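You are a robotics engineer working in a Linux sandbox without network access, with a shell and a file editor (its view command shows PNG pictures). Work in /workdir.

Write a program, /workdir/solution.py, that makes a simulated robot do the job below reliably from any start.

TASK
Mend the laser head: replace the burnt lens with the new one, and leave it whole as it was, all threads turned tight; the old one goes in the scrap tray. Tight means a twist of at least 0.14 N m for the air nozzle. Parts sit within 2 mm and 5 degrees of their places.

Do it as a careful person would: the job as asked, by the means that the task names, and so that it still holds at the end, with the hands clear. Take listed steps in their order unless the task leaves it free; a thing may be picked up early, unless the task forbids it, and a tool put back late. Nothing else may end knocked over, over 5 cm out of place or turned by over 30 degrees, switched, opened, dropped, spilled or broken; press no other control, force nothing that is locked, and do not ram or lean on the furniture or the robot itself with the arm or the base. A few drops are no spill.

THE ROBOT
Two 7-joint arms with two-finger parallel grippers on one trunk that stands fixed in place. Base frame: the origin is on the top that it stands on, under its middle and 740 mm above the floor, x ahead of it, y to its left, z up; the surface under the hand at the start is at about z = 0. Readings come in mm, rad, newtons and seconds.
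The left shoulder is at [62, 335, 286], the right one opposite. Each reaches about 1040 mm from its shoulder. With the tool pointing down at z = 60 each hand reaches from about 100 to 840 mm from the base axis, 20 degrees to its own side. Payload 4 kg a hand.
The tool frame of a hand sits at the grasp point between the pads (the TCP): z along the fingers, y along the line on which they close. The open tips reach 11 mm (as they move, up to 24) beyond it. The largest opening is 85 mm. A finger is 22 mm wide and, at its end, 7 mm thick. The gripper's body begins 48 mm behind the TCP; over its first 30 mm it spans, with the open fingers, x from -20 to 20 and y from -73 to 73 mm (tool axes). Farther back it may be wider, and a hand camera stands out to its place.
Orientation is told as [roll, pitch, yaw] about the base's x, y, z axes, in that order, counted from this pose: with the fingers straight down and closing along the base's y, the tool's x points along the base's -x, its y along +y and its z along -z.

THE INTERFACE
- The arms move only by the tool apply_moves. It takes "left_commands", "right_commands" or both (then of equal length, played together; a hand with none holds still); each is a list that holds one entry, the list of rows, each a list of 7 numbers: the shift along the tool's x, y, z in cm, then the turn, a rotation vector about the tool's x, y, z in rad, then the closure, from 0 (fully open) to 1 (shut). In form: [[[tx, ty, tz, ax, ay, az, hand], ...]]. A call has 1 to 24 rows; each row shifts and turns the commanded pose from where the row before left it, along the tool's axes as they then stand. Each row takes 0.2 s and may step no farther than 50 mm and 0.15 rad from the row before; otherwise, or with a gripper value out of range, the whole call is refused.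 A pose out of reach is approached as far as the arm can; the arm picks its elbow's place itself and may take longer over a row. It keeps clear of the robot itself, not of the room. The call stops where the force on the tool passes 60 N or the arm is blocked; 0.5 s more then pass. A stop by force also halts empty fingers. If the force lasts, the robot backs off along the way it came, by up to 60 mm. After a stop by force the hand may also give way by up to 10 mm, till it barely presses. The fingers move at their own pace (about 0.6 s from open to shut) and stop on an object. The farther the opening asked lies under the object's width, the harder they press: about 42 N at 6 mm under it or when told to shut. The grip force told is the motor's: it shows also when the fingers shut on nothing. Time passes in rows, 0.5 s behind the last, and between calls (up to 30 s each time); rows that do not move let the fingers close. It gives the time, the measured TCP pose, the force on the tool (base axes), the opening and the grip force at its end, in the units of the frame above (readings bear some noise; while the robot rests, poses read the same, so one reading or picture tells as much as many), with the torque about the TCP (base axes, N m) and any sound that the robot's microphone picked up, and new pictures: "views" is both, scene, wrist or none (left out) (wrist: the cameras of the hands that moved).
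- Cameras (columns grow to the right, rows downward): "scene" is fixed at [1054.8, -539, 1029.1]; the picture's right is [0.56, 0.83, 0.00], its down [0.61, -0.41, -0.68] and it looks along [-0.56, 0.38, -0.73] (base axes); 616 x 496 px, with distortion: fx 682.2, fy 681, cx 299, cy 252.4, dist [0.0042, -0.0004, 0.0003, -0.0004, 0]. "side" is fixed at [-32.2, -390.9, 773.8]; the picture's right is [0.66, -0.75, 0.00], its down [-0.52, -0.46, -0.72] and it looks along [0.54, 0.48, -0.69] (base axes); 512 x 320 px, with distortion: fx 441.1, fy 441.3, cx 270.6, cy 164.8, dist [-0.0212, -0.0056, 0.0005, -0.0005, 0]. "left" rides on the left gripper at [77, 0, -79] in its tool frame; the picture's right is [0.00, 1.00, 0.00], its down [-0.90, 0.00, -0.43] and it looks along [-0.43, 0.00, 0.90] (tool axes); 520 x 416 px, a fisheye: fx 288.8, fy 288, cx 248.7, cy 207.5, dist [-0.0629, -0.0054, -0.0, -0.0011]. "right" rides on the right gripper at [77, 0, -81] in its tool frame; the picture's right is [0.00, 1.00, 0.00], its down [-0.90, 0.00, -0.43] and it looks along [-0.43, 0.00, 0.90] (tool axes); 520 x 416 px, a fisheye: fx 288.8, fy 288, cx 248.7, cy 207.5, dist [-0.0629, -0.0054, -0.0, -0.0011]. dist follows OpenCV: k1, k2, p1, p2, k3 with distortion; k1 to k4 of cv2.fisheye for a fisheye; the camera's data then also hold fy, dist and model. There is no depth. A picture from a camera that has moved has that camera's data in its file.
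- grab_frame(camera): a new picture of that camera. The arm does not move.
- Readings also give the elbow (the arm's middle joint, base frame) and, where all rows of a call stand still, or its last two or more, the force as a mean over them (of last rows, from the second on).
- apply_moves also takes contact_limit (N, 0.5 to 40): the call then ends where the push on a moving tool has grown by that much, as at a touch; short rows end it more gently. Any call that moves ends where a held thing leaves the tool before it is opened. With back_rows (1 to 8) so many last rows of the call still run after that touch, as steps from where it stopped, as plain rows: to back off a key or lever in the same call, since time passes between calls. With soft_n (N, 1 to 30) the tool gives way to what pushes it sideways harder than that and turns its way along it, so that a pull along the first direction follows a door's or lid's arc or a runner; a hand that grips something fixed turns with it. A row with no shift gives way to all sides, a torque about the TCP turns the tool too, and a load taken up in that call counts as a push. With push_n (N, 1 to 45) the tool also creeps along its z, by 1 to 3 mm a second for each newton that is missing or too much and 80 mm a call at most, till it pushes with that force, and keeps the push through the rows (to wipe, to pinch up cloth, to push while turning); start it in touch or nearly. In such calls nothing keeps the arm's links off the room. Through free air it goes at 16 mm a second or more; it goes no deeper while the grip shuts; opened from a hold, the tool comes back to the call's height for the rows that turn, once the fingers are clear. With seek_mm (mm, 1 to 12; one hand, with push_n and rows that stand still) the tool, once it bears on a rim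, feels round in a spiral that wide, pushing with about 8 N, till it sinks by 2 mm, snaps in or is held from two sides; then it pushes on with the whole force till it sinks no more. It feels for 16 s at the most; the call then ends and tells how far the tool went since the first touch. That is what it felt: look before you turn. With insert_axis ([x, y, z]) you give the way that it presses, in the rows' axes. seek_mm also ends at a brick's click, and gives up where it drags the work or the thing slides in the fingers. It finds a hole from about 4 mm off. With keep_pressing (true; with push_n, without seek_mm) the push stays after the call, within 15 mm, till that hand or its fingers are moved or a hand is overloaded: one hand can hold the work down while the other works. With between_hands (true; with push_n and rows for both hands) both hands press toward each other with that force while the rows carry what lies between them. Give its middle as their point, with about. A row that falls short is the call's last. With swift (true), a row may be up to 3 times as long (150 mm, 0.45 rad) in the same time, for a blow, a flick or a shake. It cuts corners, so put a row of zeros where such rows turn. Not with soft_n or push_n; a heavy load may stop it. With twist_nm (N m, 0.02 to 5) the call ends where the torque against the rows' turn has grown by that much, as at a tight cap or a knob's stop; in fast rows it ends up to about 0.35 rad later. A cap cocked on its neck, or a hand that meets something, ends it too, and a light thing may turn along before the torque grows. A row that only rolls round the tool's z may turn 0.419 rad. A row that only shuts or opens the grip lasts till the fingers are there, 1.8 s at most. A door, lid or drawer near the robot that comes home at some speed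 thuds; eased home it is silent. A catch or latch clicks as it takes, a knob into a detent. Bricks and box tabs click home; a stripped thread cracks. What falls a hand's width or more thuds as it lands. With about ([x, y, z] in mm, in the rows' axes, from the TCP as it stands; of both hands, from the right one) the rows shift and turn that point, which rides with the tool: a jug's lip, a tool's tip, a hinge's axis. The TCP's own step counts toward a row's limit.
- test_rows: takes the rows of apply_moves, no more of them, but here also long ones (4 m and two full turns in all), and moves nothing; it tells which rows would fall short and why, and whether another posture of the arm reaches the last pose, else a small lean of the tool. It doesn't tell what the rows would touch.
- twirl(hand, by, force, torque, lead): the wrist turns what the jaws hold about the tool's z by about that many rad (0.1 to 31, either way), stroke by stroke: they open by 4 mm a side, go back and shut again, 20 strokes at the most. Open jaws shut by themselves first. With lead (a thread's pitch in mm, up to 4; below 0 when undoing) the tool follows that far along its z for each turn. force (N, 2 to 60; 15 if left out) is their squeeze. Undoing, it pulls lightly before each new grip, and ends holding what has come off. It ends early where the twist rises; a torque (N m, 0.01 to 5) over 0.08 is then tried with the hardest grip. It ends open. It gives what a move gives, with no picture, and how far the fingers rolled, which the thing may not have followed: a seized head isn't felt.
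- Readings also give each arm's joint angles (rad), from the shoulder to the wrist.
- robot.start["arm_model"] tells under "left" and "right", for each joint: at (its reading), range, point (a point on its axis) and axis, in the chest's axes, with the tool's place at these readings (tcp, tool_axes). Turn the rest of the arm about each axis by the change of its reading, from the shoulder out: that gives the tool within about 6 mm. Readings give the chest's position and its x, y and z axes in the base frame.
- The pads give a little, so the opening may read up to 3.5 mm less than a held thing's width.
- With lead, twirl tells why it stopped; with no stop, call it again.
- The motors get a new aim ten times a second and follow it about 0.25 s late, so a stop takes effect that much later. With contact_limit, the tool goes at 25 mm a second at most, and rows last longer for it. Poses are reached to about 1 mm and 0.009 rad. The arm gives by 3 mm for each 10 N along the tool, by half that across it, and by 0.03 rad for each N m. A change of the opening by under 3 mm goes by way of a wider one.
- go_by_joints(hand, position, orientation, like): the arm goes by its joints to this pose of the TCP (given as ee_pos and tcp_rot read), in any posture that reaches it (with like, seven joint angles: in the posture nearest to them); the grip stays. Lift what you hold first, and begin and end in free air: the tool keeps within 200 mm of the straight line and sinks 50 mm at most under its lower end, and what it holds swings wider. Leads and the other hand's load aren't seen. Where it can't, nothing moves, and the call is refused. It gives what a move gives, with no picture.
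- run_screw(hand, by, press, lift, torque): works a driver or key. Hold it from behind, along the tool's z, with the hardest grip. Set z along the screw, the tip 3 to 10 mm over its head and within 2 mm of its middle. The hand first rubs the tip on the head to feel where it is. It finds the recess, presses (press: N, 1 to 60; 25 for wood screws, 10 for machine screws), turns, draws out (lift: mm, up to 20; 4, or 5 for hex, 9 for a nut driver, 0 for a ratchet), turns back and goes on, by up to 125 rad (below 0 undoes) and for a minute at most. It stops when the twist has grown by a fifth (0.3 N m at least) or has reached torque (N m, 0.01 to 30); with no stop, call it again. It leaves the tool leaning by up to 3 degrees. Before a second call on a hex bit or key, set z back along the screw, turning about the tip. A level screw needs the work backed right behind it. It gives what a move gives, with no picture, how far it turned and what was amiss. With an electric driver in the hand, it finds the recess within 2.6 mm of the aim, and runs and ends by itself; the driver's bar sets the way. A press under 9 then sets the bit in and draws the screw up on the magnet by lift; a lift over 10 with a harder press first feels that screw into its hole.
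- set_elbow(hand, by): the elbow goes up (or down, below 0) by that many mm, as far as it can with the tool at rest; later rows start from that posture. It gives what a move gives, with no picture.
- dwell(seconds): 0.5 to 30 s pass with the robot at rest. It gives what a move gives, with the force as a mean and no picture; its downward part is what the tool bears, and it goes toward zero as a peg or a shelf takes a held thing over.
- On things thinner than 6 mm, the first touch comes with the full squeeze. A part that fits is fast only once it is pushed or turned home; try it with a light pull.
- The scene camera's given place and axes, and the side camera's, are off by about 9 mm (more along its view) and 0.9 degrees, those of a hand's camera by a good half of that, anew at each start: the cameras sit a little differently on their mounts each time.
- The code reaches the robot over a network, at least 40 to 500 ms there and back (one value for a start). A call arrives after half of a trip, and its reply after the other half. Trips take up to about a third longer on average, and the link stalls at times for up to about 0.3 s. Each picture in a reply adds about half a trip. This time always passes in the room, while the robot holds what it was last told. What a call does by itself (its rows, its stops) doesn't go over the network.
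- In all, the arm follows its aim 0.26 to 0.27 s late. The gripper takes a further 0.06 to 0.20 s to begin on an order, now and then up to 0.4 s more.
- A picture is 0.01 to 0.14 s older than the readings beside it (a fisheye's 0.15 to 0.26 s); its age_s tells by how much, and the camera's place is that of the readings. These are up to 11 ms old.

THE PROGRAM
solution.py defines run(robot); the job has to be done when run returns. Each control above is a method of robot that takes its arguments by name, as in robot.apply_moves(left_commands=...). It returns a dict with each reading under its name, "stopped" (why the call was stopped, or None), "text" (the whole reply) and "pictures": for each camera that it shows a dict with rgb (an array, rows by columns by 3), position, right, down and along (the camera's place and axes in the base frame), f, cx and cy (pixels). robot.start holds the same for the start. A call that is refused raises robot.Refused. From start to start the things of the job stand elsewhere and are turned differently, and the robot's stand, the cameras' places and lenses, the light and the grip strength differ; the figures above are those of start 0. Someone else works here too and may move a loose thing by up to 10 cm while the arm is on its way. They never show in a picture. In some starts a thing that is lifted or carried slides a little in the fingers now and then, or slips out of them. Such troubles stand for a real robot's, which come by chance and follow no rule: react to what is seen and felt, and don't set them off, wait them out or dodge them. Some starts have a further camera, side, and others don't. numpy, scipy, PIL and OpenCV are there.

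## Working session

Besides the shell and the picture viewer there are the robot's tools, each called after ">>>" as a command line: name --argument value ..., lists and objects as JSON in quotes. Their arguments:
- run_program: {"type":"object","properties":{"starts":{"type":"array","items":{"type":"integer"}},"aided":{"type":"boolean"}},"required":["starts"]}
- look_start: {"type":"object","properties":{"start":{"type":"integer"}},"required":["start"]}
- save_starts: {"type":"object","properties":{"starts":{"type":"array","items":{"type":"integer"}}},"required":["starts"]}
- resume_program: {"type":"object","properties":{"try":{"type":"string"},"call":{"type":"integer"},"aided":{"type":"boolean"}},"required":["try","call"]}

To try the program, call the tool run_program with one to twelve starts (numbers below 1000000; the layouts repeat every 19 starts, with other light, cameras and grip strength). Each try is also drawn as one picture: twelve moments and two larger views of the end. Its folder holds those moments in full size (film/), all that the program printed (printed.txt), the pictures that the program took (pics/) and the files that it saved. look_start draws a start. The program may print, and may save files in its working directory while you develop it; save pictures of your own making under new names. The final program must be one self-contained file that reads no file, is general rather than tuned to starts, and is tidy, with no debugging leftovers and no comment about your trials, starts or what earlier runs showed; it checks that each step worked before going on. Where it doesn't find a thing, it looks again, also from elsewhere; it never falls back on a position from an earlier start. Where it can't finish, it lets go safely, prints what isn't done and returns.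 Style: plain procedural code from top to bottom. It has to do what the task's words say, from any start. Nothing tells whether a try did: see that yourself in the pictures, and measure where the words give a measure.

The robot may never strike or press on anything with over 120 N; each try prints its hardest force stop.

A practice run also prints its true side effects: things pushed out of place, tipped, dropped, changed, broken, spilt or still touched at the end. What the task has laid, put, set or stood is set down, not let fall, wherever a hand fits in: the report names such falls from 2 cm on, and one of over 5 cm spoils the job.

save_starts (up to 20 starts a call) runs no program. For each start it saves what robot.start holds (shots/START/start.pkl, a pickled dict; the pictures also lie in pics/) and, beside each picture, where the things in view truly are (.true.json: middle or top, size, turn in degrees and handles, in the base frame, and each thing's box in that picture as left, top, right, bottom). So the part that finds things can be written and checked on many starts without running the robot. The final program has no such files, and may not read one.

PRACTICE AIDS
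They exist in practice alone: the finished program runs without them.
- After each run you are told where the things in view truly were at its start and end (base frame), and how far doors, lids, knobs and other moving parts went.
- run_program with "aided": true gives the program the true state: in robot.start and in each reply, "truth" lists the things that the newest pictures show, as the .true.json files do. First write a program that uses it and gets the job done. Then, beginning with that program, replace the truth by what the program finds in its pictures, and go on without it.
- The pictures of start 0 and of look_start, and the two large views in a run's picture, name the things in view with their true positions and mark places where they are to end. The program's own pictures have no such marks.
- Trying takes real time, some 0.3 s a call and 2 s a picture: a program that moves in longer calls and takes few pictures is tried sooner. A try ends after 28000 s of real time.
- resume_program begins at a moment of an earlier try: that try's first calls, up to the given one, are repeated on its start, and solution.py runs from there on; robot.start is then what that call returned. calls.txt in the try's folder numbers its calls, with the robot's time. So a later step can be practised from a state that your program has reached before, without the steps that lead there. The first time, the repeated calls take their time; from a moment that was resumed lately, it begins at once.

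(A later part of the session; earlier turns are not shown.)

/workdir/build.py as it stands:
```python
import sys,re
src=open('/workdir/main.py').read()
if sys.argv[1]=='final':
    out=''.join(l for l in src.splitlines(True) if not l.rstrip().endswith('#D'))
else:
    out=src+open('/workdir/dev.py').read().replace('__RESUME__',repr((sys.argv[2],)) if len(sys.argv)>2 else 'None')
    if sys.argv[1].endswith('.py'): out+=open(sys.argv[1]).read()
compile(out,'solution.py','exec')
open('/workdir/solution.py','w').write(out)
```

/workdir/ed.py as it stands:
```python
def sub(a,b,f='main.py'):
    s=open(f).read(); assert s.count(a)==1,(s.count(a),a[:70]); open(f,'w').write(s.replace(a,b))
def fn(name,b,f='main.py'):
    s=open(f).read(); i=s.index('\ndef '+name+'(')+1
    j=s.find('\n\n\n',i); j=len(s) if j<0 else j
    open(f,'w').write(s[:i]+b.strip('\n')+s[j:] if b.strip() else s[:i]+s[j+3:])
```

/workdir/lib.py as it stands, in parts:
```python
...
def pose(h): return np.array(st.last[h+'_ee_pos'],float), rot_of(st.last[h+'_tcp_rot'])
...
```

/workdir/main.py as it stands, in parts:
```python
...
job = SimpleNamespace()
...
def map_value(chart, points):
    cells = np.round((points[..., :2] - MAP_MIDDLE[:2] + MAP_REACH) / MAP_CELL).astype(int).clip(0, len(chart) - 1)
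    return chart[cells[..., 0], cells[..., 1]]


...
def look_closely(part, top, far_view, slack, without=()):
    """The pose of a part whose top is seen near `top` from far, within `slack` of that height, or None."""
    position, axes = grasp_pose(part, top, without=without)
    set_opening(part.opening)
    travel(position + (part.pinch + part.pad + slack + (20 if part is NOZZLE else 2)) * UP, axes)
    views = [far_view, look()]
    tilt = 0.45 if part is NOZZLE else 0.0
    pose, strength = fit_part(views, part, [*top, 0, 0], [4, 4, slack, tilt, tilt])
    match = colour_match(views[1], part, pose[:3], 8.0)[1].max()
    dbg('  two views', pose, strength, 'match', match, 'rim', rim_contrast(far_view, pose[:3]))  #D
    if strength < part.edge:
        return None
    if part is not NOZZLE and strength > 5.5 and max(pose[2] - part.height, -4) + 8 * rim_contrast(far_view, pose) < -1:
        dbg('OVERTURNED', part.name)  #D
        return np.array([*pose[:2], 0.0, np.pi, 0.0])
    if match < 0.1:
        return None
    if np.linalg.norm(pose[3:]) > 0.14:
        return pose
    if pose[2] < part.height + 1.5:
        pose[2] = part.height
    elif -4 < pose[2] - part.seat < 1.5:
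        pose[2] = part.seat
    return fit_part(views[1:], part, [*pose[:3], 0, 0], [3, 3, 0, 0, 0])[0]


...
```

>>> run_program --starts '[89,90,91,92,93,94,95,96,97,98,99,100]'

```text
start 89: the program ran to its end; ended at 519 s after 321 calls; force stops 0; side effects: none; picture: runs/052_start89/film.png
truly, at the start (base frame, mm): new lens middle [643.0, -19.0, 9.0], turned 80.0 degrees; air nozzle middle [472.0, -63.0, 102.0], turned -6.0 degrees; head scrap top [742.0, -116.0, 4.0], turned -6.0 degrees; leaflet middle [535.0, 136.0, 133.0], turned -6.0 degrees
truly, at the end (base frame, mm): new lens middle [472.0, -62.0, 79.0], turned 81.0 degrees; air nozzle middle [472.0, -63.0, 102.0], turned 63.0 degrees; burnt lens middle [744.0, -114.0, 13.0], turned -75.0 degrees; head scrap top [743.0, -116.0, 4.0], turned -6.0 degrees; leaflet middle [535.0, 136.0, 133.0], turned -6.0 degrees; scrap tray middle [743.0, -116.0, 11.0], turned -6.0 degrees
The laser head is mended.
 321 end t 518.900 real 608

start 90: the program ran to its end; ended at 571 s after 348 calls; force stops 0; side effects: none; picture: runs/052_start90/film.png
truly, at the start (base frame, mm): new lens middle [222.0, 137.0, 9.0], turned -59.0 degrees; air nozzle middle [337.0, 178.0, 102.0], turned -96.0 degrees; head scrap top [284.0, -56.0, 4.0], turned -23.0 degrees; scrap tray middle [284.0, -56.0, 11.0], turned -23.0 degrees; leaflet middle [578.0, 244.0, 133.0], turned -108.0 degrees
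truly, at the end (base frame, mm): new lens middle [337.0, 178.0, 79.0], turned -59.0 degrees; air nozzle middle [337.0, 178.0, 102.0], turned -73.0 degrees; burnt lens middle [285.0, -54.0, 13.0], turned -167.0 degrees; head scrap top [284.0, -56.0, 4.0], turned -23.0 degrees; leaflet middle [578.0, 244.0, 133.0], turned -108.0 degrees; scrap tray middle [284.0, -56.0, 11.0], turned -23.0 degrees
The laser head is mended.
 348 end t 570.500 real 667

start 91: the program ran to its end; ended at 512 s after 321 calls; force stops 0; side effects: none; picture: runs/052_start91/film.png
truly, at the start (base frame, mm): new lens middle [587.0, -162.0, 9.0], turned -5.0 degrees; air nozzle middle [472.0, -63.0, 102.0], turned -6.0 degrees; head scrap top [742.0, -116.0, 4.0], turned -6.0 degrees; leaflet middle [407.0, 157.0, 133.0], turned -21.0 degrees; scrap tray middle [742.0, -116.0, 11.0], turned -6.0 degrees
truly, at the end (base frame, mm): new lens middle [471.0, -62.0, 79.0], turned -54.0 degrees; air nozzle middle [472.0, -63.0, 102.0], turned -104.0 degrees; burnt lens middle [744.0, -113.0, 13.0], turned 63.0 degrees; head scrap top [743.0, -116.0, 4.0], turned -6.0 degrees; leaflet middle [407.0, 157.0, 133.0], turned -21.0 degrees; scrap tray middle [743.0, -116.0, 11.0], turned -6.0 degrees
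The laser head is mended.
 321 end t 512.300 real 592

start 92: the program ran to its end; ended at 566 s after 348 calls; force stops 0; side effects: none; picture: runs/052_start92/film.png
truly, at the start (base frame, mm): new lens middle [575.0, 48.0, 9.0], turned -58.0 degrees; air nozzle middle [472.0, -63.0, 102.0], turned -6.0 degrees; head scrap top [703.0, -64.0, 4.0], turned 102.0 degrees; leaflet middle [518.0, 191.0, 133.0], turned 3.0 degrees
truly, at the end (base frame, mm): new lens middle [471.0, -63.0, 79.0], turned -58.0 degrees; air nozzle middle [472.0, -63.0, 102.0], turned -120.0 degrees; burnt lens middle [702.0, -56.0, 13.0], turned 26.0 degrees; head scrap top [703.0, -64.0, 4.0], turned 102.0 degrees; leaflet middle [518.0, 191.0, 133.0], turned 3.0 degrees; scrap tray middle [703.0, -64.0, 11.0], turned 102.0 degrees
 241 GRASP FAILED air ring [-0.29 -0.21 -0.5 ] 48.000
The laser head is mended.
 348 end t 566.000 real 628

start 93: the program ran to its end; ended at 532 s after 308 calls; force stops 0; side effects: none; picture: runs/052_start93/film.png
truly, at the start (base frame, mm): new lens middle [148.0, 70.0, 9.0], turned -153.0 degrees; air nozzle middle [287.0, 178.0, 102.0], turned -96.0 degrees; head scrap top [223.0, -57.0, 4.0], turned 175.0 degrees; leaflet middle [481.0, 200.0, 133.0], turned -84.0 degrees; scrap tray middle [223.0, -57.0, 11.0], turned 175.0 degrees
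truly, at the end (base frame, mm): new lens middle [287.0, 178.0, 79.0], turned -152.0 degrees; air nozzle middle [287.0, 178.0, 102.0], turned -127.0 degrees; burnt lens middle [223.0, -56.0, 13.0], turned -145.0 degrees; head scrap top [223.0, -57.0, 4.0], turned 175.0 degrees; leaflet middle [481.0, 200.0, 133.0], turned -84.0 degrees; scrap tray middle [223.0, -57.0, 11.0], turned 175.0 degrees
The laser head is mended.
 308 end t 532.400 real 599

start 94: the program ran to its end; ended at 482 s after 332 calls; force stops 0; side effects: none; picture: runs/052_start94/film.png
truly, at the start (base frame, mm): new lens middle [37.0, -113.0, 9.0], turned 157.0 degrees; air nozzle middle [237.0, 28.0, 102.0], turned -96.0 degrees; head scrap top [127.0, -168.0, 4.0], turned -77.0 degrees; leaflet middle [517.0, -71.0, 133.0], turned -98.0 degrees; scrap tray middle [127.0, -168.0, 11.0], turned -77.0 degrees
truly, at the end (base frame, mm): new lens middle [237.0, 29.0, 79.0], turned 156.0 degrees; air nozzle middle [237.0, 28.0, 102.0], turned -108.0 degrees; burnt lens middle [127.0, -168.0, 13.0], turned 167.0 degrees; head scrap top [127.0, -168.0, 4.0], turned -77.0 degrees; scrap tray middle [127.0, -168.0, 11.0], turned -77.0 degrees; leaflet middle [517.0, -71.0, 133.0], turned -98.0 degrees
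The laser head is mended.
 332 end t 482.100 real 578

start 95: the program ran to its end; ended at 566 s after 344 calls; force stops 0; side effects: none; picture: runs/052_start95/film.png
truly, at the start (base frame, mm): new lens middle [492.0, 23.0, 9.0], turned 71.0 degrees; air nozzle middle [322.0, -13.0, 102.0], turned -6.0 degrees; head scrap top [592.0, -66.0, 4.0], turned -6.0 degrees; leaflet middle [335.0, 197.0, 133.0], turned -2.0 degrees
truly, at the end (base frame, mm): new lens middle [321.0, -13.0, 79.0], turned 71.0 degrees; air nozzle middle [322.0, -13.0, 102.0], turned -35.0 degrees; burnt lens middle [594.0, -68.0, 13.0], turned 35.0 degrees; head scrap top [592.0, -66.0, 4.0], turned -6.0 degrees; leaflet middle [335.0, 197.0, 133.0], turned -2.0 degrees; scrap tray middle [592.0, -66.0, 11.0], turned -6.0 degrees
The laser head is mended.
 344 end t 565.800 real 656

start 96: the program ran to its end; ended at 492 s after 320 calls; force stops 0; side effects: none; picture: runs/052_start96/film.png
truly, at the start (base frame, mm): new lens middle [341.0, 183.0, 9.0], turned 138.0 degrees; air nozzle middle [237.0, 228.0, 102.0], turned -96.0 degrees; head scrap top [183.0, -42.0, 4.0], turned -96.0 degrees; leaflet middle [521.0, 139.0, 133.0], turned -97.0 degrees
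truly, at the end (base frame, mm): new lens middle [237.0, 228.0, 79.0], turned 138.0 degrees; air nozzle middle [237.0, 228.0, 102.0], turned -37.0 degrees; burnt lens middle [181.0, -41.0, 13.0], turned -146.0 degrees; head scrap top [183.0, -42.0, 4.0], turned -96.0 degrees; leaflet middle [521.0, 139.0, 133.0], turned -97.0 degrees; scrap tray middle [183.0, -42.0, 11.0], turned -96.0 degrees
The laser head is mended.
 320 end t 492.400 real 540

start 97: the program ran to its end; ended at 557 s after 335 calls; force stops 0; side effects: none; picture: runs/052_start97/film.png
truly, at the start (base frame, mm): new lens middle [211.0, 145.0, 9.0], turned 141.0 degrees; air nozzle middle [337.0, 178.0, 102.0], turned -96.0 degrees; head scrap top [283.0, -92.0, 4.0], turned -96.0 degrees; leaflet middle [559.0, 246.0, 133.0], turned -112.0 degrees; scrap tray middle [283.0, -92.0, 11.0], turned -96.0 degrees
truly, at the end (base frame, mm): new lens middle [338.0, 179.0, 79.0], turned 91.0 degrees; air nozzle middle [337.0, 178.0, 102.0], turned -68.0 degrees; burnt lens middle [284.0, -94.0, 13.0], turned 124.0 degrees; head scrap top [283.0, -92.0, 4.0], turned -96.0 degrees; leaflet middle [559.0, 246.0, 133.0], turned -112.0 degrees; scrap tray middle [283.0, -92.0, 11.0], turned -96.0 degrees
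  85 SLID air nozzle [8.78 0.23 0.  ] -0.063 11.856 [  0.48  -0.31 -28.61] [-0.01  0.   -1.  ]
The laser head is mended.
 335 end t 556.500 real 599

start 98: the program ran to its end; ended at 473 s after 299 calls; force stops 0; side effects: none; picture: runs/052_start98/film.png
truly, at the start (base frame, mm): new lens middle [350.0, 171.0, 9.0], turned 30.0 degrees; air nozzle middle [287.0, 178.0, 102.0], turned -96.0 degrees; head scrap top [233.0, -92.0, 4.0], turned -96.0 degrees; leaflet middle [499.0, 120.0, 133.0], turned -88.0 degrees; scrap tray middle [233.0, -92.0, 11.0], turned -96.0 degrees
truly, at the end (base frame, mm): new lens middle [287.0, 179.0, 79.0], turned 29.0 degrees; air nozzle middle [287.0, 178.0, 102.0], turned -48.0 degrees; burnt lens middle [234.0, -93.0, 13.0], turned -56.0 degrees; head scrap top [233.0, -92.0, 4.0], turned -96.0 degrees; leaflet middle [499.0, 120.0, 133.0], turned -88.0 degrees; scrap tray middle [233.0, -92.0, 11.0], turned -96.0 degrees
The laser head is mended.
 299 end t 472.800 real 556

start 99: the program ran to its end; ended at 497 s after 327 calls; force stops 0; side effects: none; picture: runs/052_start99/film.png
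truly, at the start (base frame, mm): new lens middle [487.0, 46.0, 9.0], turned 150.0 degrees; air nozzle middle [322.0, -13.0, 102.0], turned -6.0 degrees; head scrap top [592.0, -66.0, 4.0], turned -6.0 degrees; leaflet middle [469.0, 222.0, 133.0], turned 1.0 degrees
truly, at the end (base frame, mm): new lens middle [322.0, -12.0, 79.0], turned 150.0 degrees; air nozzle middle [322.0, -13.0, 102.0], turned -121.0 degrees; burnt lens middle [594.0, -66.0, 13.0], turned -96.0 degrees; head scrap top [592.0, -66.0, 4.0], turned -6.0 degrees; leaflet middle [469.0, 222.0, 133.0], turned 1.0 degrees; scrap tray middle [592.0, -66.0, 11.0], turned -6.0 degrees
The laser head is mended.
 327 end t 497.000 real 590

start 100: the program ran to its end; ended at 492 s after 316 calls; force stops 0; side effects: none; picture: runs/052_start100/film.png
truly, at the start (base frame, mm): new lens middle [163.0, 64.0, 9.0], turned 35.0 degrees; air nozzle middle [237.0, 128.0, 102.0], turned -96.0 degrees; head scrap top [183.0, -142.0, 4.0], turned -96.0 degrees; leaflet middle [503.0, 14.0, 133.0], turned -104.0 degrees; scrap tray middle [183.0, -142.0, 11.0], turned -96.0 degrees
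truly, at the end (base frame, mm): new lens middle [237.0, 129.0, 79.0], turned 35.0 degrees; air nozzle middle [237.0, 128.0, 102.0], turned -108.0 degrees; burnt lens middle [182.0, -142.0, 13.0], turned -155.0 degrees; head scrap top [183.0, -142.0, 4.0], turned -96.0 degrees; leaflet middle [503.0, 14.0, 133.0], turned -104.0 degrees; scrap tray middle [183.0, -142.0, 11.0], turned -96.0 degrees
The laser head is mended.
 316 end t 492.000 real 572
```

```bash
cd /workdir; cat summ.py; python summ.py 052
```

```text
import sys,glob,re
for d in sorted(glob.glob('runs/%s_*'%sys.argv[1])):
    try: L=open(d+'/log.txt').read().split('\n')
    except: continue
    T=open(d+'/trace.txt').read().split('\n')
    F=[(max(map(abs,eval(g[1]))),l.split()[0]) for l in T if (g:=re.search(r' F (\[.*?\])',l))]
    el=min(float(g[1]) for l in T if (g:=re.search(r' el (\S+)',l)))
    print(d[5:],'maxF',max(F),'elbow',el,'steps',sum('==' in l for l in L),[l.split('undone')[1] for l in L if ' undone ' in l], [l[5:] for l in L if l[5:8]=='end'])
052_start100 maxF (4.2, '48') elbow 511.4 steps 11 [' 0.141'] ['end t 492.000 real 572']
052_start89 maxF (4.6, '298') elbow 426.0 steps 11 [' 0.117'] ['end t 518.900 real 608']
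052_start90 maxF (7.1, '58') elbow 459.3 steps 11 [' 0.038'] ['end t 570.500 real 667']
052_start91 maxF (5.9, '60') elbow 409.4 steps 11 [' 0.214'] ['end t 512.300 real 592']
052_start92 maxF (5.4, '56') elbow 382.8 steps 11 [' -0.017'] ['end t 566.000 real 628']
052_start93 maxF (5.8, '60') elbow 447.1 steps 11 [' 0.093'] ['end t 532.400 real 599']
052_start94 maxF (7.8, '315') elbow 487.2 steps 11 [' 0.146'] ['end t 482.100 real 578']
052_start95 maxF (6.1, '65') elbow 424.4 steps 11 [' 0.028'] ['end t 565.800 real 656']
052_start96 maxF (5.1, '53') elbow 472.2 steps 11 [' 0.128'] ['end t 492.400 real 540']
052_start97 maxF (6.4, '69') elbow 453.3 steps 11 [' 0.101'] ['end t 556.500 real 599']
052_start98 maxF (3.7, '69') elbow 473.8 steps 11 [' 0.117'] ['end t 472.800 real 556']
052_start99 maxF (5.6, '298') elbow 451.9 steps 11 [' -0.012'] ['end t 497.000 real 590']
```

>>> run_program --starts '[101,102,103,104,105,106,107,108,109,110,111,112]'

```text
start 101: the program ran to its end; ended at 467 s after 328 calls; force stops 0; side effects: none; picture: runs/053_start101/film.png
truly, at the start (base frame, mm): new lens middle [217.0, 138.0, 9.0], turned 120.0 degrees; air nozzle middle [237.0, 28.0, 102.0], turned -96.0 degrees; head scrap top [131.0, -173.0, 4.0], turned -57.0 degrees; leaflet middle [498.0, 23.0, 133.0], turned -90.0 degrees; scrap tray middle [131.0, -173.0, 11.0], turned -57.0 degrees
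truly, at the end (base frame, mm): new lens middle [237.0, 28.0, 79.0], turned 119.0 degrees; air nozzle middle [237.0, 28.0, 102.0], turned 133.0 degrees; burnt lens middle [128.0, -181.0, 13.0], turned -52.0 degrees; head scrap top [131.0, -173.0, 4.0], turned -57.0 degrees; leaflet middle [498.0, 23.0, 133.0], turned -90.0 degrees; scrap tray middle [131.0, -173.0, 11.0], turned -57.0 degrees
The laser head is mended.
 328 end t 466.800 real 586

start 102: the program ran to its end; ended at 482 s after 309 calls; force stops 0; side effects: none; picture: runs/053_start102/film.png
truly, at the start (base frame, mm): new lens middle [381.0, 208.0, 9.0], turned 123.0 degrees; air nozzle middle [287.0, 228.0, 102.0], turned -96.0 degrees; head scrap top [253.0, -19.0, 4.0], turned -36.0 degrees; leaflet middle [546.0, 248.0, 133.0], turned -96.0 degrees; scrap tray middle [253.0, -19.0, 11.0], turned -36.0 degrees
truly, at the end (base frame, mm): new lens middle [287.0, 228.0, 79.0], turned 124.0 degrees; air nozzle middle [287.0, 228.0, 102.0], turned -90.0 degrees; burnt lens middle [253.0, -19.0, 13.0], turned -177.0 degrees; head scrap top [253.0, -19.0, 4.0], turned -36.0 degrees; leaflet middle [546.0, 248.0, 133.0], turned -96.0 degrees; scrap tray middle [253.0, -19.0, 11.0], turned -36.0 degrees
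 205 SEEK spacer [-1.27  2.08  0.8 ] [-1.9, -0.2, 7.6]
The laser head is mended.
 309 end t 481.500 real 603

start 103: the program ran to its end; ended at 471 s after 320 calls; force stops 0; side effects: none; picture: runs/053_start103/film.png
truly, at the start (base frame, mm): new lens middle [90.0, -60.0, 9.0], turned 92.0 degrees; air nozzle middle [237.0, 128.0, 102.0], turned -96.0 degrees; head scrap top [127.0, 79.0, 4.0], turned 145.0 degrees; leaflet middle [485.0, 150.0, 133.0], turned -92.0 degrees; scrap tray middle [127.0, 79.0, 11.0], turned 145.0 degrees
truly, at the end (base frame, mm): new lens middle [236.0, 129.0, 79.0], turned 91.0 degrees; air nozzle middle [237.0, 128.0, 102.0], turned -89.0 degrees; burnt lens middle [126.0, 79.0, 13.0], turned 154.0 degrees; head scrap top [127.0, 79.0, 4.0], turned 145.0 degrees; scrap tray middle [127.0, 79.0, 11.0], turned 145.0 degrees; leaflet middle [485.0, 150.0, 133.0], turned -92.0 degrees
The laser head is mended.
 320 end t 471.400 real 581

start 104: the program ran to its end; ended at 500 s after 338 calls; force stops 0; side effects: none; picture: runs/053_start104/film.png
truly, at the start (base frame, mm): new lens middle [303.0, -55.0, 9.0], turned -162.0 degrees; air nozzle middle [237.0, 128.0, 102.0], turned -96.0 degrees; head scrap top [183.0, -142.0, 4.0], turned -96.0 degrees; leaflet middle [482.0, 98.0, 133.0], turned -85.0 degrees
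truly, at the end (base frame, mm): new lens middle [237.0, 129.0, 79.0], turned -159.0 degrees; air nozzle middle [237.0, 128.0, 102.0], turned -148.0 degrees; burnt lens middle [182.0, -142.0, 13.0], turned -76.0 degrees; head scrap top [183.0, -142.0, 4.0], turned -96.0 degrees; leaflet middle [482.0, 98.0, 133.0], turned -85.0 degrees; scrap tray middle [183.0, -142.0, 11.0], turned -96.0 degrees
 102 SLIPPED air ring [268.1 239.6  41.1] 20.600
 102 MISHAP take the air ring off
 108 ON HEAD air ring None 0.000 0.000
 112 ON HEAD spacer [235.98 128.77 103.     0.     0.  ] 6.403 0.983
The laser head is mended.
 338 end t 500.300 real 630

start 105: the program ran to its end; ended at 489 s after 353 calls; force stops 0; side effects: none; picture: runs/053_start105/film.png
truly, at the start (base frame, mm): new lens middle [223.0, 15.0, 13.0], turned -52.0 degrees; air nozzle middle [287.0, 178.0, 102.0], turned -96.0 degrees; head scrap top [233.0, -92.0, 4.0], turned -96.0 degrees; leaflet middle [509.0, 112.0, 133.0], turned -90.0 degrees; scrap tray middle [233.0, -92.0, 11.0], turned -96.0 degrees
truly, at the end (base frame, mm): new lens middle [287.0, 178.0, 79.0], turned -51.0 degrees; air nozzle middle [287.0, 178.0, 102.0], turned -49.0 degrees; burnt lens middle [231.0, -90.0, 13.0], turned -86.0 degrees; head scrap top [233.0, -92.0, 4.0], turned -96.0 degrees; leaflet middle [509.0, 112.0, 133.0], turned -90.0 degrees; scrap tray middle [233.0, -92.0, 11.0], turned -96.0 degrees
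The laser head is mended.
 353 end t 488.900 real 590

start 106: the program ran to its end; ended at 485 s after 340 calls; force stops 0; side effects: none; picture: runs/053_start106/film.png
truly, at the start (base frame, mm): new lens middle [606.0, -51.0, 11.0], turned -56.0 degrees; air nozzle middle [472.0, -63.0, 102.0], turned -6.0 degrees; head scrap top [742.0, -116.0, 4.0], turned -6.0 degrees; leaflet middle [417.0, 188.0, 133.0], turned -14.0 degrees
truly, at the end (base frame, mm): new lens middle [471.0, -63.0, 79.0], turned -38.0 degrees; air nozzle middle [472.0, -63.0, 102.0], turned -86.0 degrees; burnt lens middle [742.0, -113.0, 13.0], turned 53.0 degrees; head scrap top [743.0, -116.0, 4.0], turned -6.0 degrees; leaflet middle [417.0, 188.0, 133.0], turned -14.0 degrees; scrap tray middle [743.0, -116.0, 11.0], turned -6.0 degrees
 172 SLID new lens [2.42 0.12 0.  ] 0.530 5.733 [-0.16 -0.   14.5 ] [ 0.  0. -1.]
The laser head is mended.
 340 end t 484.500 real 611

start 107: the program ran to its end; ended at 508 s after 354 calls; force stops 0; side effects: none; picture: runs/053_start107/film.png
truly, at the start (base frame, mm): new lens middle [497.0, -17.0, 9.0], turned 127.0 degrees; air nozzle middle [572.0, -63.0, 102.0], turned -6.0 degrees; head scrap top [842.0, -116.0, 4.0], turned -6.0 degrees; leaflet middle [624.0, 182.0, 133.0], turned -16.0 degrees
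truly, at the end (base frame, mm): new lens middle [571.0, -62.0, 79.0], turned 126.0 degrees; air nozzle middle [572.0, -63.0, 102.0], turned 174.0 degrees; burnt lens middle [847.0, -120.0, 13.0], turned 23.0 degrees; head scrap top [843.0, -116.0, 4.0], turned -6.0 degrees; leaflet middle [624.0, 182.0, 133.0], turned -16.0 degrees; scrap tray middle [843.0, -116.0, 11.0], turned -6.0 degrees
 271 SLID air nozzle [-2.37  0.12  0.01] -0.078 11.401 [ -0.71   0.12 -35.04] [ 0.01 -0.01 -1.  ]
The laser head is mended.
 354 end t 507.700 real 642

start 108: the program ran to its end; ended at 524 s after 382 calls; force stops 0; side effects: none; picture: runs/053_start108/film.png
truly, at the start (base frame, mm): new lens middle [643.0, -19.0, 9.0], turned 80.0 degrees; air nozzle middle [472.0, -63.0, 102.0], turned -6.0 degrees; head scrap top [742.0, -116.0, 4.0], turned -6.0 degrees; leaflet middle [535.0, 136.0, 133.0], turned -6.0 degrees
truly, at the end (base frame, mm): new lens middle [472.0, -63.0, 79.0], turned 82.0 degrees; air nozzle middle [472.0, -63.0, 102.0], turned -11.0 degrees; burnt lens middle [744.0, -112.0, 13.0], turned 34.0 degrees; head scrap top [743.0, -116.0, 4.0], turned -6.0 degrees; leaflet middle [535.0, 136.0, 133.0], turned -6.0 degrees; scrap tray middle [743.0, -116.0, 11.0], turned -6.0 degrees
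 122 SLIPPED spacer [ 564.9 -163.6   83.4] 20.700
 122 MISHAP take the spacer off
 128 ON HEAD spacer None 0.000 0.000
 132 ON HEAD burnt lens [471.31 -64.04  91.     0.     0.  ] 4.597 0.795
 222 OVERTURNED spacer
 245 ON HEAD new lens [472.35 -61.59  91.     0.     0.  ] 7.977 0.944
The laser head is mended.
 382 end t 523.800 real 654

start 109: the program ran to its end; ended at 565 s after 322 calls; force stops 0; side effects: none; picture: runs/053_start109/film.png
truly, at the start (base frame, mm): new lens middle [222.0, 137.0, 9.0], turned -59.0 degrees; air nozzle middle [337.0, 178.0, 102.0], turned -96.0 degrees; head scrap top [284.0, -56.0, 4.0], turned -23.0 degrees; leaflet middle [578.0, 244.0, 133.0], turned -108.0 degrees; scrap tray middle [284.0, -56.0, 11.0], turned -23.0 degrees
truly, at the end (base frame, mm): new lens middle [337.0, 178.0, 79.0], turned -59.0 degrees; air nozzle middle [337.0, 178.0, 102.0], turned -66.0 degrees; burnt lens middle [283.0, -56.0, 13.0], turned -177.0 degrees; head scrap top [284.0, -55.0, 4.0], turned -23.0 degrees; leaflet middle [578.0, 244.0, 133.0], turned -108.0 degrees; scrap tray middle [284.0, -55.0, 11.0], turned -23.0 degrees
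The laser head is mended.
 322 end t 564.700 real 638

start 110: the program ran to its end; ended at 561 s after 401 calls; force stops 0; side effects: none; picture: runs/053_start110/film.png
truly, at the start (base frame, mm): new lens middle [587.0, -162.0, 9.0], turned -5.0 degrees; air nozzle middle [472.0, -63.0, 102.0], turned -6.0 degrees; head scrap top [742.0, -116.0, 4.0], turned -6.0 degrees; leaflet middle [407.0, 157.0, 133.0], turned -21.0 degrees
truly, at the end (base frame, mm): new lens middle [471.0, -63.0, 79.0], turned -79.0 degrees; air nozzle middle [472.0, -63.0, 102.0], turned -88.0 degrees; burnt lens middle [740.0, -115.0, 13.0], turned 134.0 degrees; head scrap top [742.0, -116.0, 4.0], turned -6.0 degrees; leaflet middle [407.0, 157.0, 133.0], turned -21.0 degrees; scrap tray middle [742.0, -116.0, 11.0], turned -6.0 degrees
 207 SLIPPED new lens [ 586.9 -162.1   56.1] 20.600
 207 MISHAP fit the new lens
 213 ON HEAD new lens None 0.000 0.000
 323 SLID air nozzle [ 4.68 -0.14 -0.  ] -0.038 12.744 [  0.14  -0.27 -31.46] [ 0.   -0.02 -1.  ]
The laser head is mended.
 401 end t 560.900 real 704

start 111: the program ran to its end; ended at 645 s after 395 calls; force stops 0; side effects: none; picture: runs/053_start111/film.png
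truly, at the start (base frame, mm): new lens middle [575.0, 48.0, 9.0], turned -58.0 degrees; air nozzle middle [472.0, -63.0, 102.0], turned -6.0 degrees; head scrap top [703.0, -64.0, 4.0], turned 102.0 degrees; leaflet middle [518.0, 191.0, 133.0], turned 3.0 degrees
truly, at the end (base frame, mm): new lens middle [472.0, -62.0, 79.0], turned -58.0 degrees; air nozzle middle [472.0, -63.0, 102.0], turned 60.0 degrees; burnt lens middle [705.0, -65.0, 13.0], turned 4.0 degrees; head scrap top [703.0, -64.0, 4.0], turned 102.0 degrees; leaflet middle [518.0, 191.0, 133.0], turned 3.0 degrees; scrap tray middle [703.0, -64.0, 11.0], turned 102.0 degrees
  83 SLID air nozzle [-2.92  0.58  0.  ] -0.054 11.335 [ -0.8    0.52 -35.2 ] [ 0.   -0.01 -1.  ]
 259 ON HEAD spacer [471.85 -62.53 103.     0.     0.  ] 5.781 0.963
 290 ON HEAD spacer [471.94 -62.48 103.     0.     0.  ] 5.979 0.967
The laser head is mended.
 395 end t 645.200 real 780

start 112: the program ran to its end; ended at 500 s after 330 calls; force stops 0; side effects: none; picture: runs/053_start112/film.png
truly, at the start (base frame, mm): new lens middle [148.0, 70.0, 9.0], turned -153.0 degrees; air nozzle middle [287.0, 178.0, 102.0], turned -96.0 degrees; head scrap top [223.0, -57.0, 4.0], turned 175.0 degrees; leaflet middle [481.0, 200.0, 133.0], turned -84.0 degrees; scrap tray middle [223.0, -57.0, 11.0], turned 175.0 degrees
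truly, at the end (base frame, mm): new lens middle [287.0, 178.0, 79.0], turned -153.0 degrees; air nozzle middle [287.0, 178.0, 102.0], turned -122.0 degrees; burnt lens middle [223.0, -57.0, 13.0], turned -147.0 degrees; head scrap top [223.0, -57.0, 4.0], turned 175.0 degrees; leaflet middle [481.0, 200.0, 133.0], turned -84.0 degrees; scrap tray middle [223.0, -57.0, 11.0], turned 175.0 degrees
The laser head is mended.
 330 end t 500.400 real 601
```

```bash
cd /workdir && python summ.py 053; cut -c1-180 runs/053_start111/log.txt | grep -v "roll\|grip air nozzle\|tray" | sed -n '/fit the air ring/,/fit the air nozzle/p'; cut -c1-180 runs/053_start105/log.txt | grep -v "roll\|grip air nozzle\|tray" | sed -n '/fit the new lens/,/fit the spacer/p'; cut -c1-180 runs/053_start106/log.txt | grep -v "roll\|grip air nozzle\|tray" | sed -n '/fit the new lens/,/fit the spacer/p'
```

```text
053_start101 maxF (9.3, '315') elbow 485.7 steps 11 [' 0.214'] ['end t 466.800 real 586']
053_start102 maxF (7.6, '205') elbow 449.1 steps 11 [' 0.078'] ['end t 481.500 real 603']
053_start103 maxF (5.1, '64') elbow 503.7 steps 11 [' -0.050'] ['end t 471.400 real 581']
053_start104 maxF (6.9, '311') elbow 498.1 steps 12 [' 0.071'] ['end t 500.300 real 630']
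053_start105 maxF (4.2, '56') elbow 435.4 steps 12 [' 0.144'] ['end t 488.900 real 590']
053_start106 maxF (4.5, '55') elbow 434.8 steps 12 [' 0.123'] ['end t 484.500 real 611']
053_start107 maxF (5.1, '58') elbow 395.5 steps 12 [' -0.007'] ['end t 507.700 real 642']
053_start108 maxF (7.4, '363') elbow 334.4 steps 14 [' 0.078'] ['end t 523.800 real 654']
053_start109 maxF (5.9, '60') elbow 452.3 steps 11 [' 0.127'] ['end t 564.700 real 638']
053_start110 maxF (8.6, '74') elbow 441.9 steps 14 [' 0.116'] ['end t 560.900 real 704']
053_start111 maxF (6.5, '57') elbow 429.6 steps 15 [' 0.062'] ['end t 645.200 real 780']
053_start112 maxF (4.5, '291') elbow 440.9 steps 11 [' 0.075'] ['end t 500.400 real 601']
 231 == fit the air ring t 385.700 real 452
 232   pose [ 455.29 -126.21  170.  ] yaw 2.443 tilt [ 0. -0.] cost 0.001 rank 0 room 48.000
 235   see air ring [ 509.86 -171.23   17.      0.      0.  ] edge 6.198 match 1.000
 236   pose [ 509.86 -171.23   33.5 ] yaw 2.443 tilt [ 0. -0.] cost 0.001 rank 0 room 37.991
 240   two views [ 510.09 -171.13   18.58    0.      0.  ] 7.089 match 1.000 rim 0.492
 246   grip air ring 29.800 24.600 hold [ 0.58 -0.   14.82] 0.000 [0.4, 0.7, 0.1]
 248   pose [ 507.56 -171.63   38.32] yaw 2.443 tilt [ 0. -0.] cost 0.004 rank 0 room 36.203
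 251   set down 1.303 0.500
 253 == see where the parts are t 417.700 real 489
 256   pose [418.37 -17.81 209.  ] yaw 2.443 tilt [ 0. -0.] cost 0.001 rank 0 room 68.000
 259 ON HEAD spacer [471.85 -62.53 103.     0.     0.  ] 5.781 0.963
 260   pose [471.85 -62.53 117.5 ] yaw 2.443 tilt [ 0. -0.] cost 0.001 rank 0 room 55.137
 264   two views [471.97 -62.57  98.48   0.     0.  ] 7.137 match 1.000 rim 0.490
 264 == fit the air ring t 431.200 real 508
 265   pose [ 454.65 -127.11  170.  ] yaw 2.443 tilt [ 0. -0.] cost 0.000 rank 0 room 48.000
 268   see air ring [ 508.47 -171.88   17.      0.      0.  ] edge 6.272 match 0.999
 269   pose [ 508.47 -171.88   33.5 ] yaw 2.443 tilt [ 0. -0.] cost 0.000 rank 0 room 37.114
 273   two views [ 508.64 -171.88   18.84    0.      0.  ] 7.100 match 1.000 rim 0.503
 277   grip air ring 29.700 23.900 hold [ 0.69  0.   14.46] 0.002 [0.2, 0.0, -0.4]
 279   pose [ 507.45 -171.54   37.96] yaw 2.443 tilt [-0. -0.] cost 0.080 rank 0 room 35.973
 282   set down 1.637 0.100
 284 == see where the parts are t 462.000 real 542
 287   pose [418.37 -17.81 209.  ] yaw 2.443 tilt [ 0. -0.] cost 0.000 rank 0 room 68.000
 290 ON HEAD spacer [471.94 -62.48 103.     0.     0.  ] 5.979 0.967
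 291   pose [471.94 -62.48 117.5 ] yaw 2.443 tilt [ 0. -0.] cost 0.000 rank 0 room 55.243
 295   two views [472.38 -62.36  99.76   0.     0.  ] 7.249 match 0.989 rim 0.511
 295 == fit the air ring t 475.500 real 558
 296   pose [ 454.42 -126.36  170.  ] yaw 2.443 tilt [ 0. -0.] cost 0.000 rank 0 room 48.000
 299   see air ring [ 508.13 -171.24   17.      0.      0.  ] edge 6.311 match 0.997
 300   pose [ 508.13 -171.24   33.5 ] yaw 2.443 tilt [ 0. -0.] cost 0.000 rank 0 room 36.500
 304   two views [ 508.24 -171.08   17.93    0.      0.  ] 7.132 match 1.000 rim 0.491
 308   grip air ring 29.800 24.000 hold [ 0.13  0.   14.9 ] -0.003 [-0.2, -0.3, 0.5]
 310   pose [471.92 -62.75 132.4 ] yaw 2.443 tilt [0. 0.] cost 0.120 rank 0 room 55.116
 313   hold air ring [ 0.13  0.   14.9 ] shift [ 0.1   0.17 -0.  ] lean -0.018 edge 7.735
 314   above [0.15 0.12 6.3 ]
 316   down [ 0.61  0.89 -0.2 ] [-0.1, -0.4, 0.7]
 320   is_at air ring [-0.12 -1.39 -0.01] edge 8.456 colour 1.000
 320 == fit the air nozzle t 510.400 real 604
 163 == fit the new lens t 246.600 real 272
 164   pose [285.54 -21.37 170.  ] yaw -0.524 tilt [ 0. -0.] cost 0.002 rank 0 room 88.091
 167   see new lens [223.27  13.97  17.     0.     0.  ] edge 6.149 match 0.984
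 168   pose [223.27  13.97  33.5 ] yaw -1.396 tilt [ 0. -0.] cost 0.436 rank 0 room 25.698
 172   two views [223.11  14.29  20.42   0.     0.  ] 7.694 match 0.872 rim 0.564
 177   grip new lens 30.000 19.800 hold [ 0.43 -0.   14.38] 0.000 [0.7, -1.0, 0.0]
 179   pose [196.07  35.58  37.88] yaw -1.396 tilt [ 0. -0.] cost 0.000 rank 0 room 34.579
 182   set down -0.608 0.000
 184 == fit the new lens t 274.700 real 305
 185   pose [208.31 -32.11 170.  ] yaw -1.396 tilt [ 0. -0.] cost 0.000 rank 0 room 85.291
 188   see new lens [196.26  36.3   17.     0.     0.  ] edge 6.166 match 1.000
 189   pose [196.26  36.3   33.5 ] yaw -1.396 tilt [ 0. -0.] cost 0.000 rank 0 room 30.201
 193   two views [195.99  36.35  16.16   0.     0.  ] 7.604 match 0.839 rim 0.593
 199   grip new lens 30.100 18.500 hold [ 0.28  0.   14.3 ] -0.004 [0.9, -0.2, -0.5]
 201   pose [287.04 177.91 107.8 ] yaw -1.396 tilt [-0. -0.] cost 0.161 rank 0 room 49.500
 204   hold new lens [ 0.28  0.   14.3 ] shift [ 0.41 -0.21 -0.  ] lean 0.010 edge 8.997
 208   above [0.05 0.34 8.4 ]
 211   down [-0.28  0.45 -0.2 ] [0.0, -0.1, -0.5]
 215   is_at new lens [ 0.81 -0.02 -0.  ] edge 10.150 colour 1.000
 215 == fit the spacer t 308.600 real 351
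 153 == fit the new lens t 232.300 real 269
 154   pose [ 560.21 -102.87  170.  ] yaw -2.269 tilt [ 0. -0.] cost 0.002 rank 0 room 56.569
 157   see new lens [605.62 -49.72  17.     0.     0.  ] edge 7.242 match 1.000
 158   pose [605.62 -49.72  33.5 ] yaw -2.269 tilt [ 0. -0.] cost 0.003 rank 0 room 22.627
 162   two views [605.59 -49.6   15.42   0.     0.  ] 7.041 match 0.980 rim 0.690
 167   grip new lens 30.000 30.500 hold [-0.16 -0.   14.5 ] 0.000 [0.4, 0.5, 0.1]
 169   pose [471.82 -62.85 108.  ] yaw -2.269 tilt [ 0. -0.] cost 0.002 rank 0 room 46.819
 172   hold new lens [-0.16 -0.   14.5 ] shift [2.42 0.12 0.  ] lean 0.530 edge 5.733
 172 SLID new lens [2.42 0.12 0.  ] 0.530 5.733 [-0.16 -0.   14.5 ] [ 0.  0. -1.]
 173   pose [340.03 -75.84  38.  ] yaw -1.745 tilt [ 0. -0.] cost 0.260 rank 0 room 24.000
 177   set down -1.945 1.200
 179 == fit the new lens t 271.400 real 319
 180   pose [ 326.82 -142.66  170.  ] yaw -1.745 tilt [ 0. -0.] cost 0.004 rank 0 room 72.700
 183   see new lens [338.7 -76.4  17.    0.    0. ] edge 6.164 match 1.000
 184   pose [338.7 -76.4  33.5] yaw -0.873 tilt [ 0. -0.] cost 0.479 rank 0 room 19.957
 188   two views [338.7  -76.34  16.37   0.     0.  ] 7.197 match 0.933 rim 0.510
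 193   grip new lens 30.000 26.000 hold [ 0.09 -0.   14.5 ] -0.004 [0.5, 0.1, -0.1]
 195   pose [471.73 -63.   108.  ] yaw -1.047 tilt [-0. -0.] cost 0.248 rank 0 room 48.754
 198   hold new lens [ 0.09 -0.   14.5 ] shift [ 0.15 -0.36 -0.  ] lean 0.006 edge 8.297
 200   above [ 0.31 -0.1   8.3 ]
 202   down [0.02 0.28 0.1 ] [0.2, -0.6, 0.0]
 206   is_at new lens [ 0.45 -0.12 -0.  ] edge 9.032 colour 1.000
 206 == fit the spacer t 303.000 real 362
```

View /workdir/runs/053_start105/film.png

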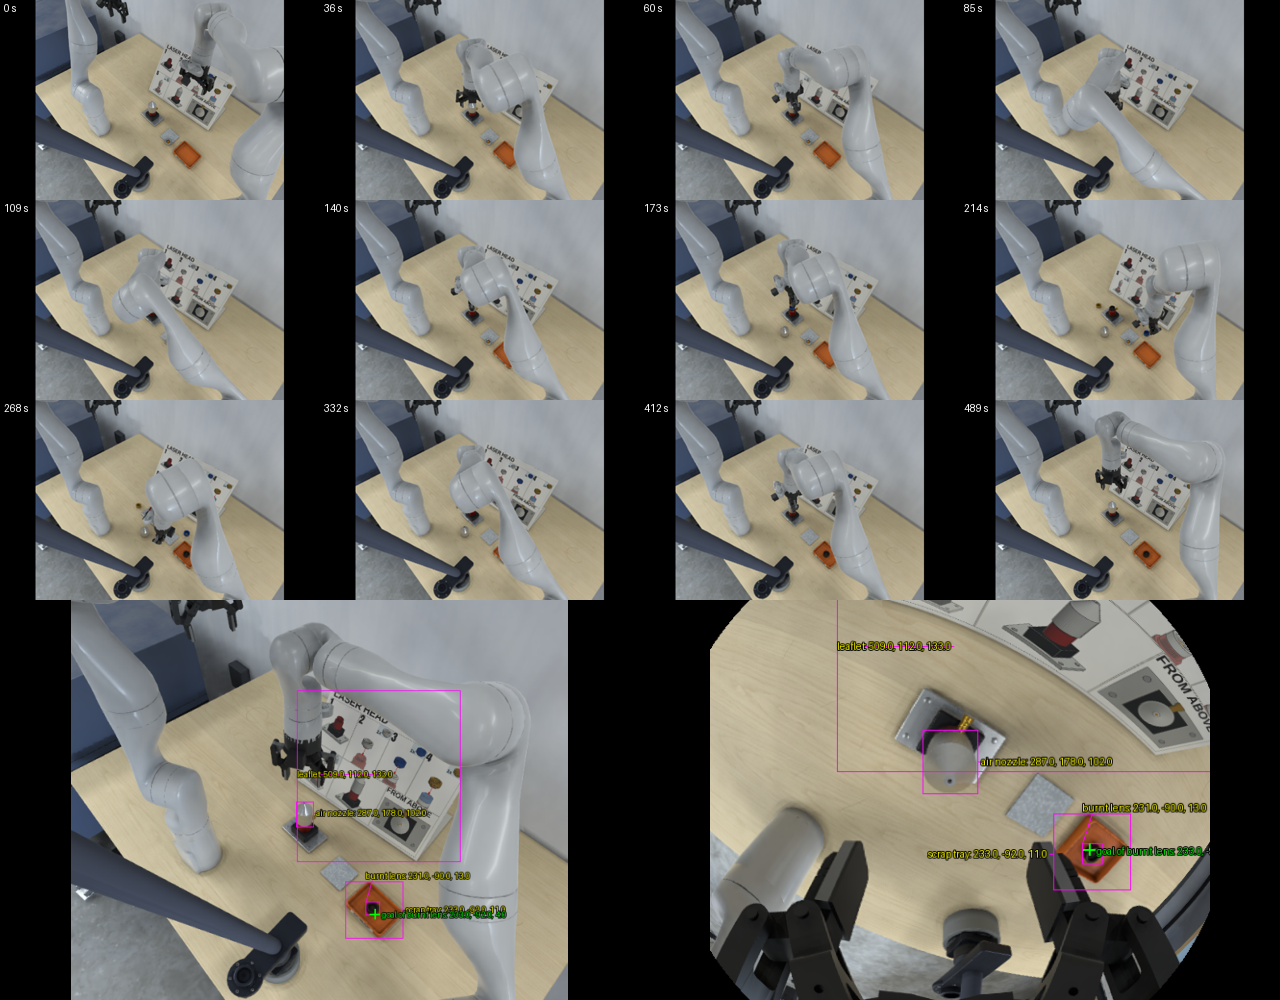

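```bash
cd /workdir && python - <<'EOF'
from ed import *
sub("    if pose[2] < part.height + 1.5:\n","    if pose[2] < part.height + (4.5 if map_value(job.bare, pose) else 1.5):\n")
EOF
python build.py dev; grep -h "two views" runs/05[23]*/log.txt | awk '{gsub(/[\[\]]/," "); z=$6; if (z<30) print z-17}' | sort -n | awk '{a[NR]=$1} END {print NR, a[1],a[2],a[3],a[int(NR*0.1)],a[int(NR/2)],a[int(NR*0.9)],a[NR-3],a[NR-2],a[NR-1],a[NR]}'
```

```text
85 -6 -4.56 -3.8 -1.88 -0.91 0.42 2.62 3.42 5.1 9.63
```

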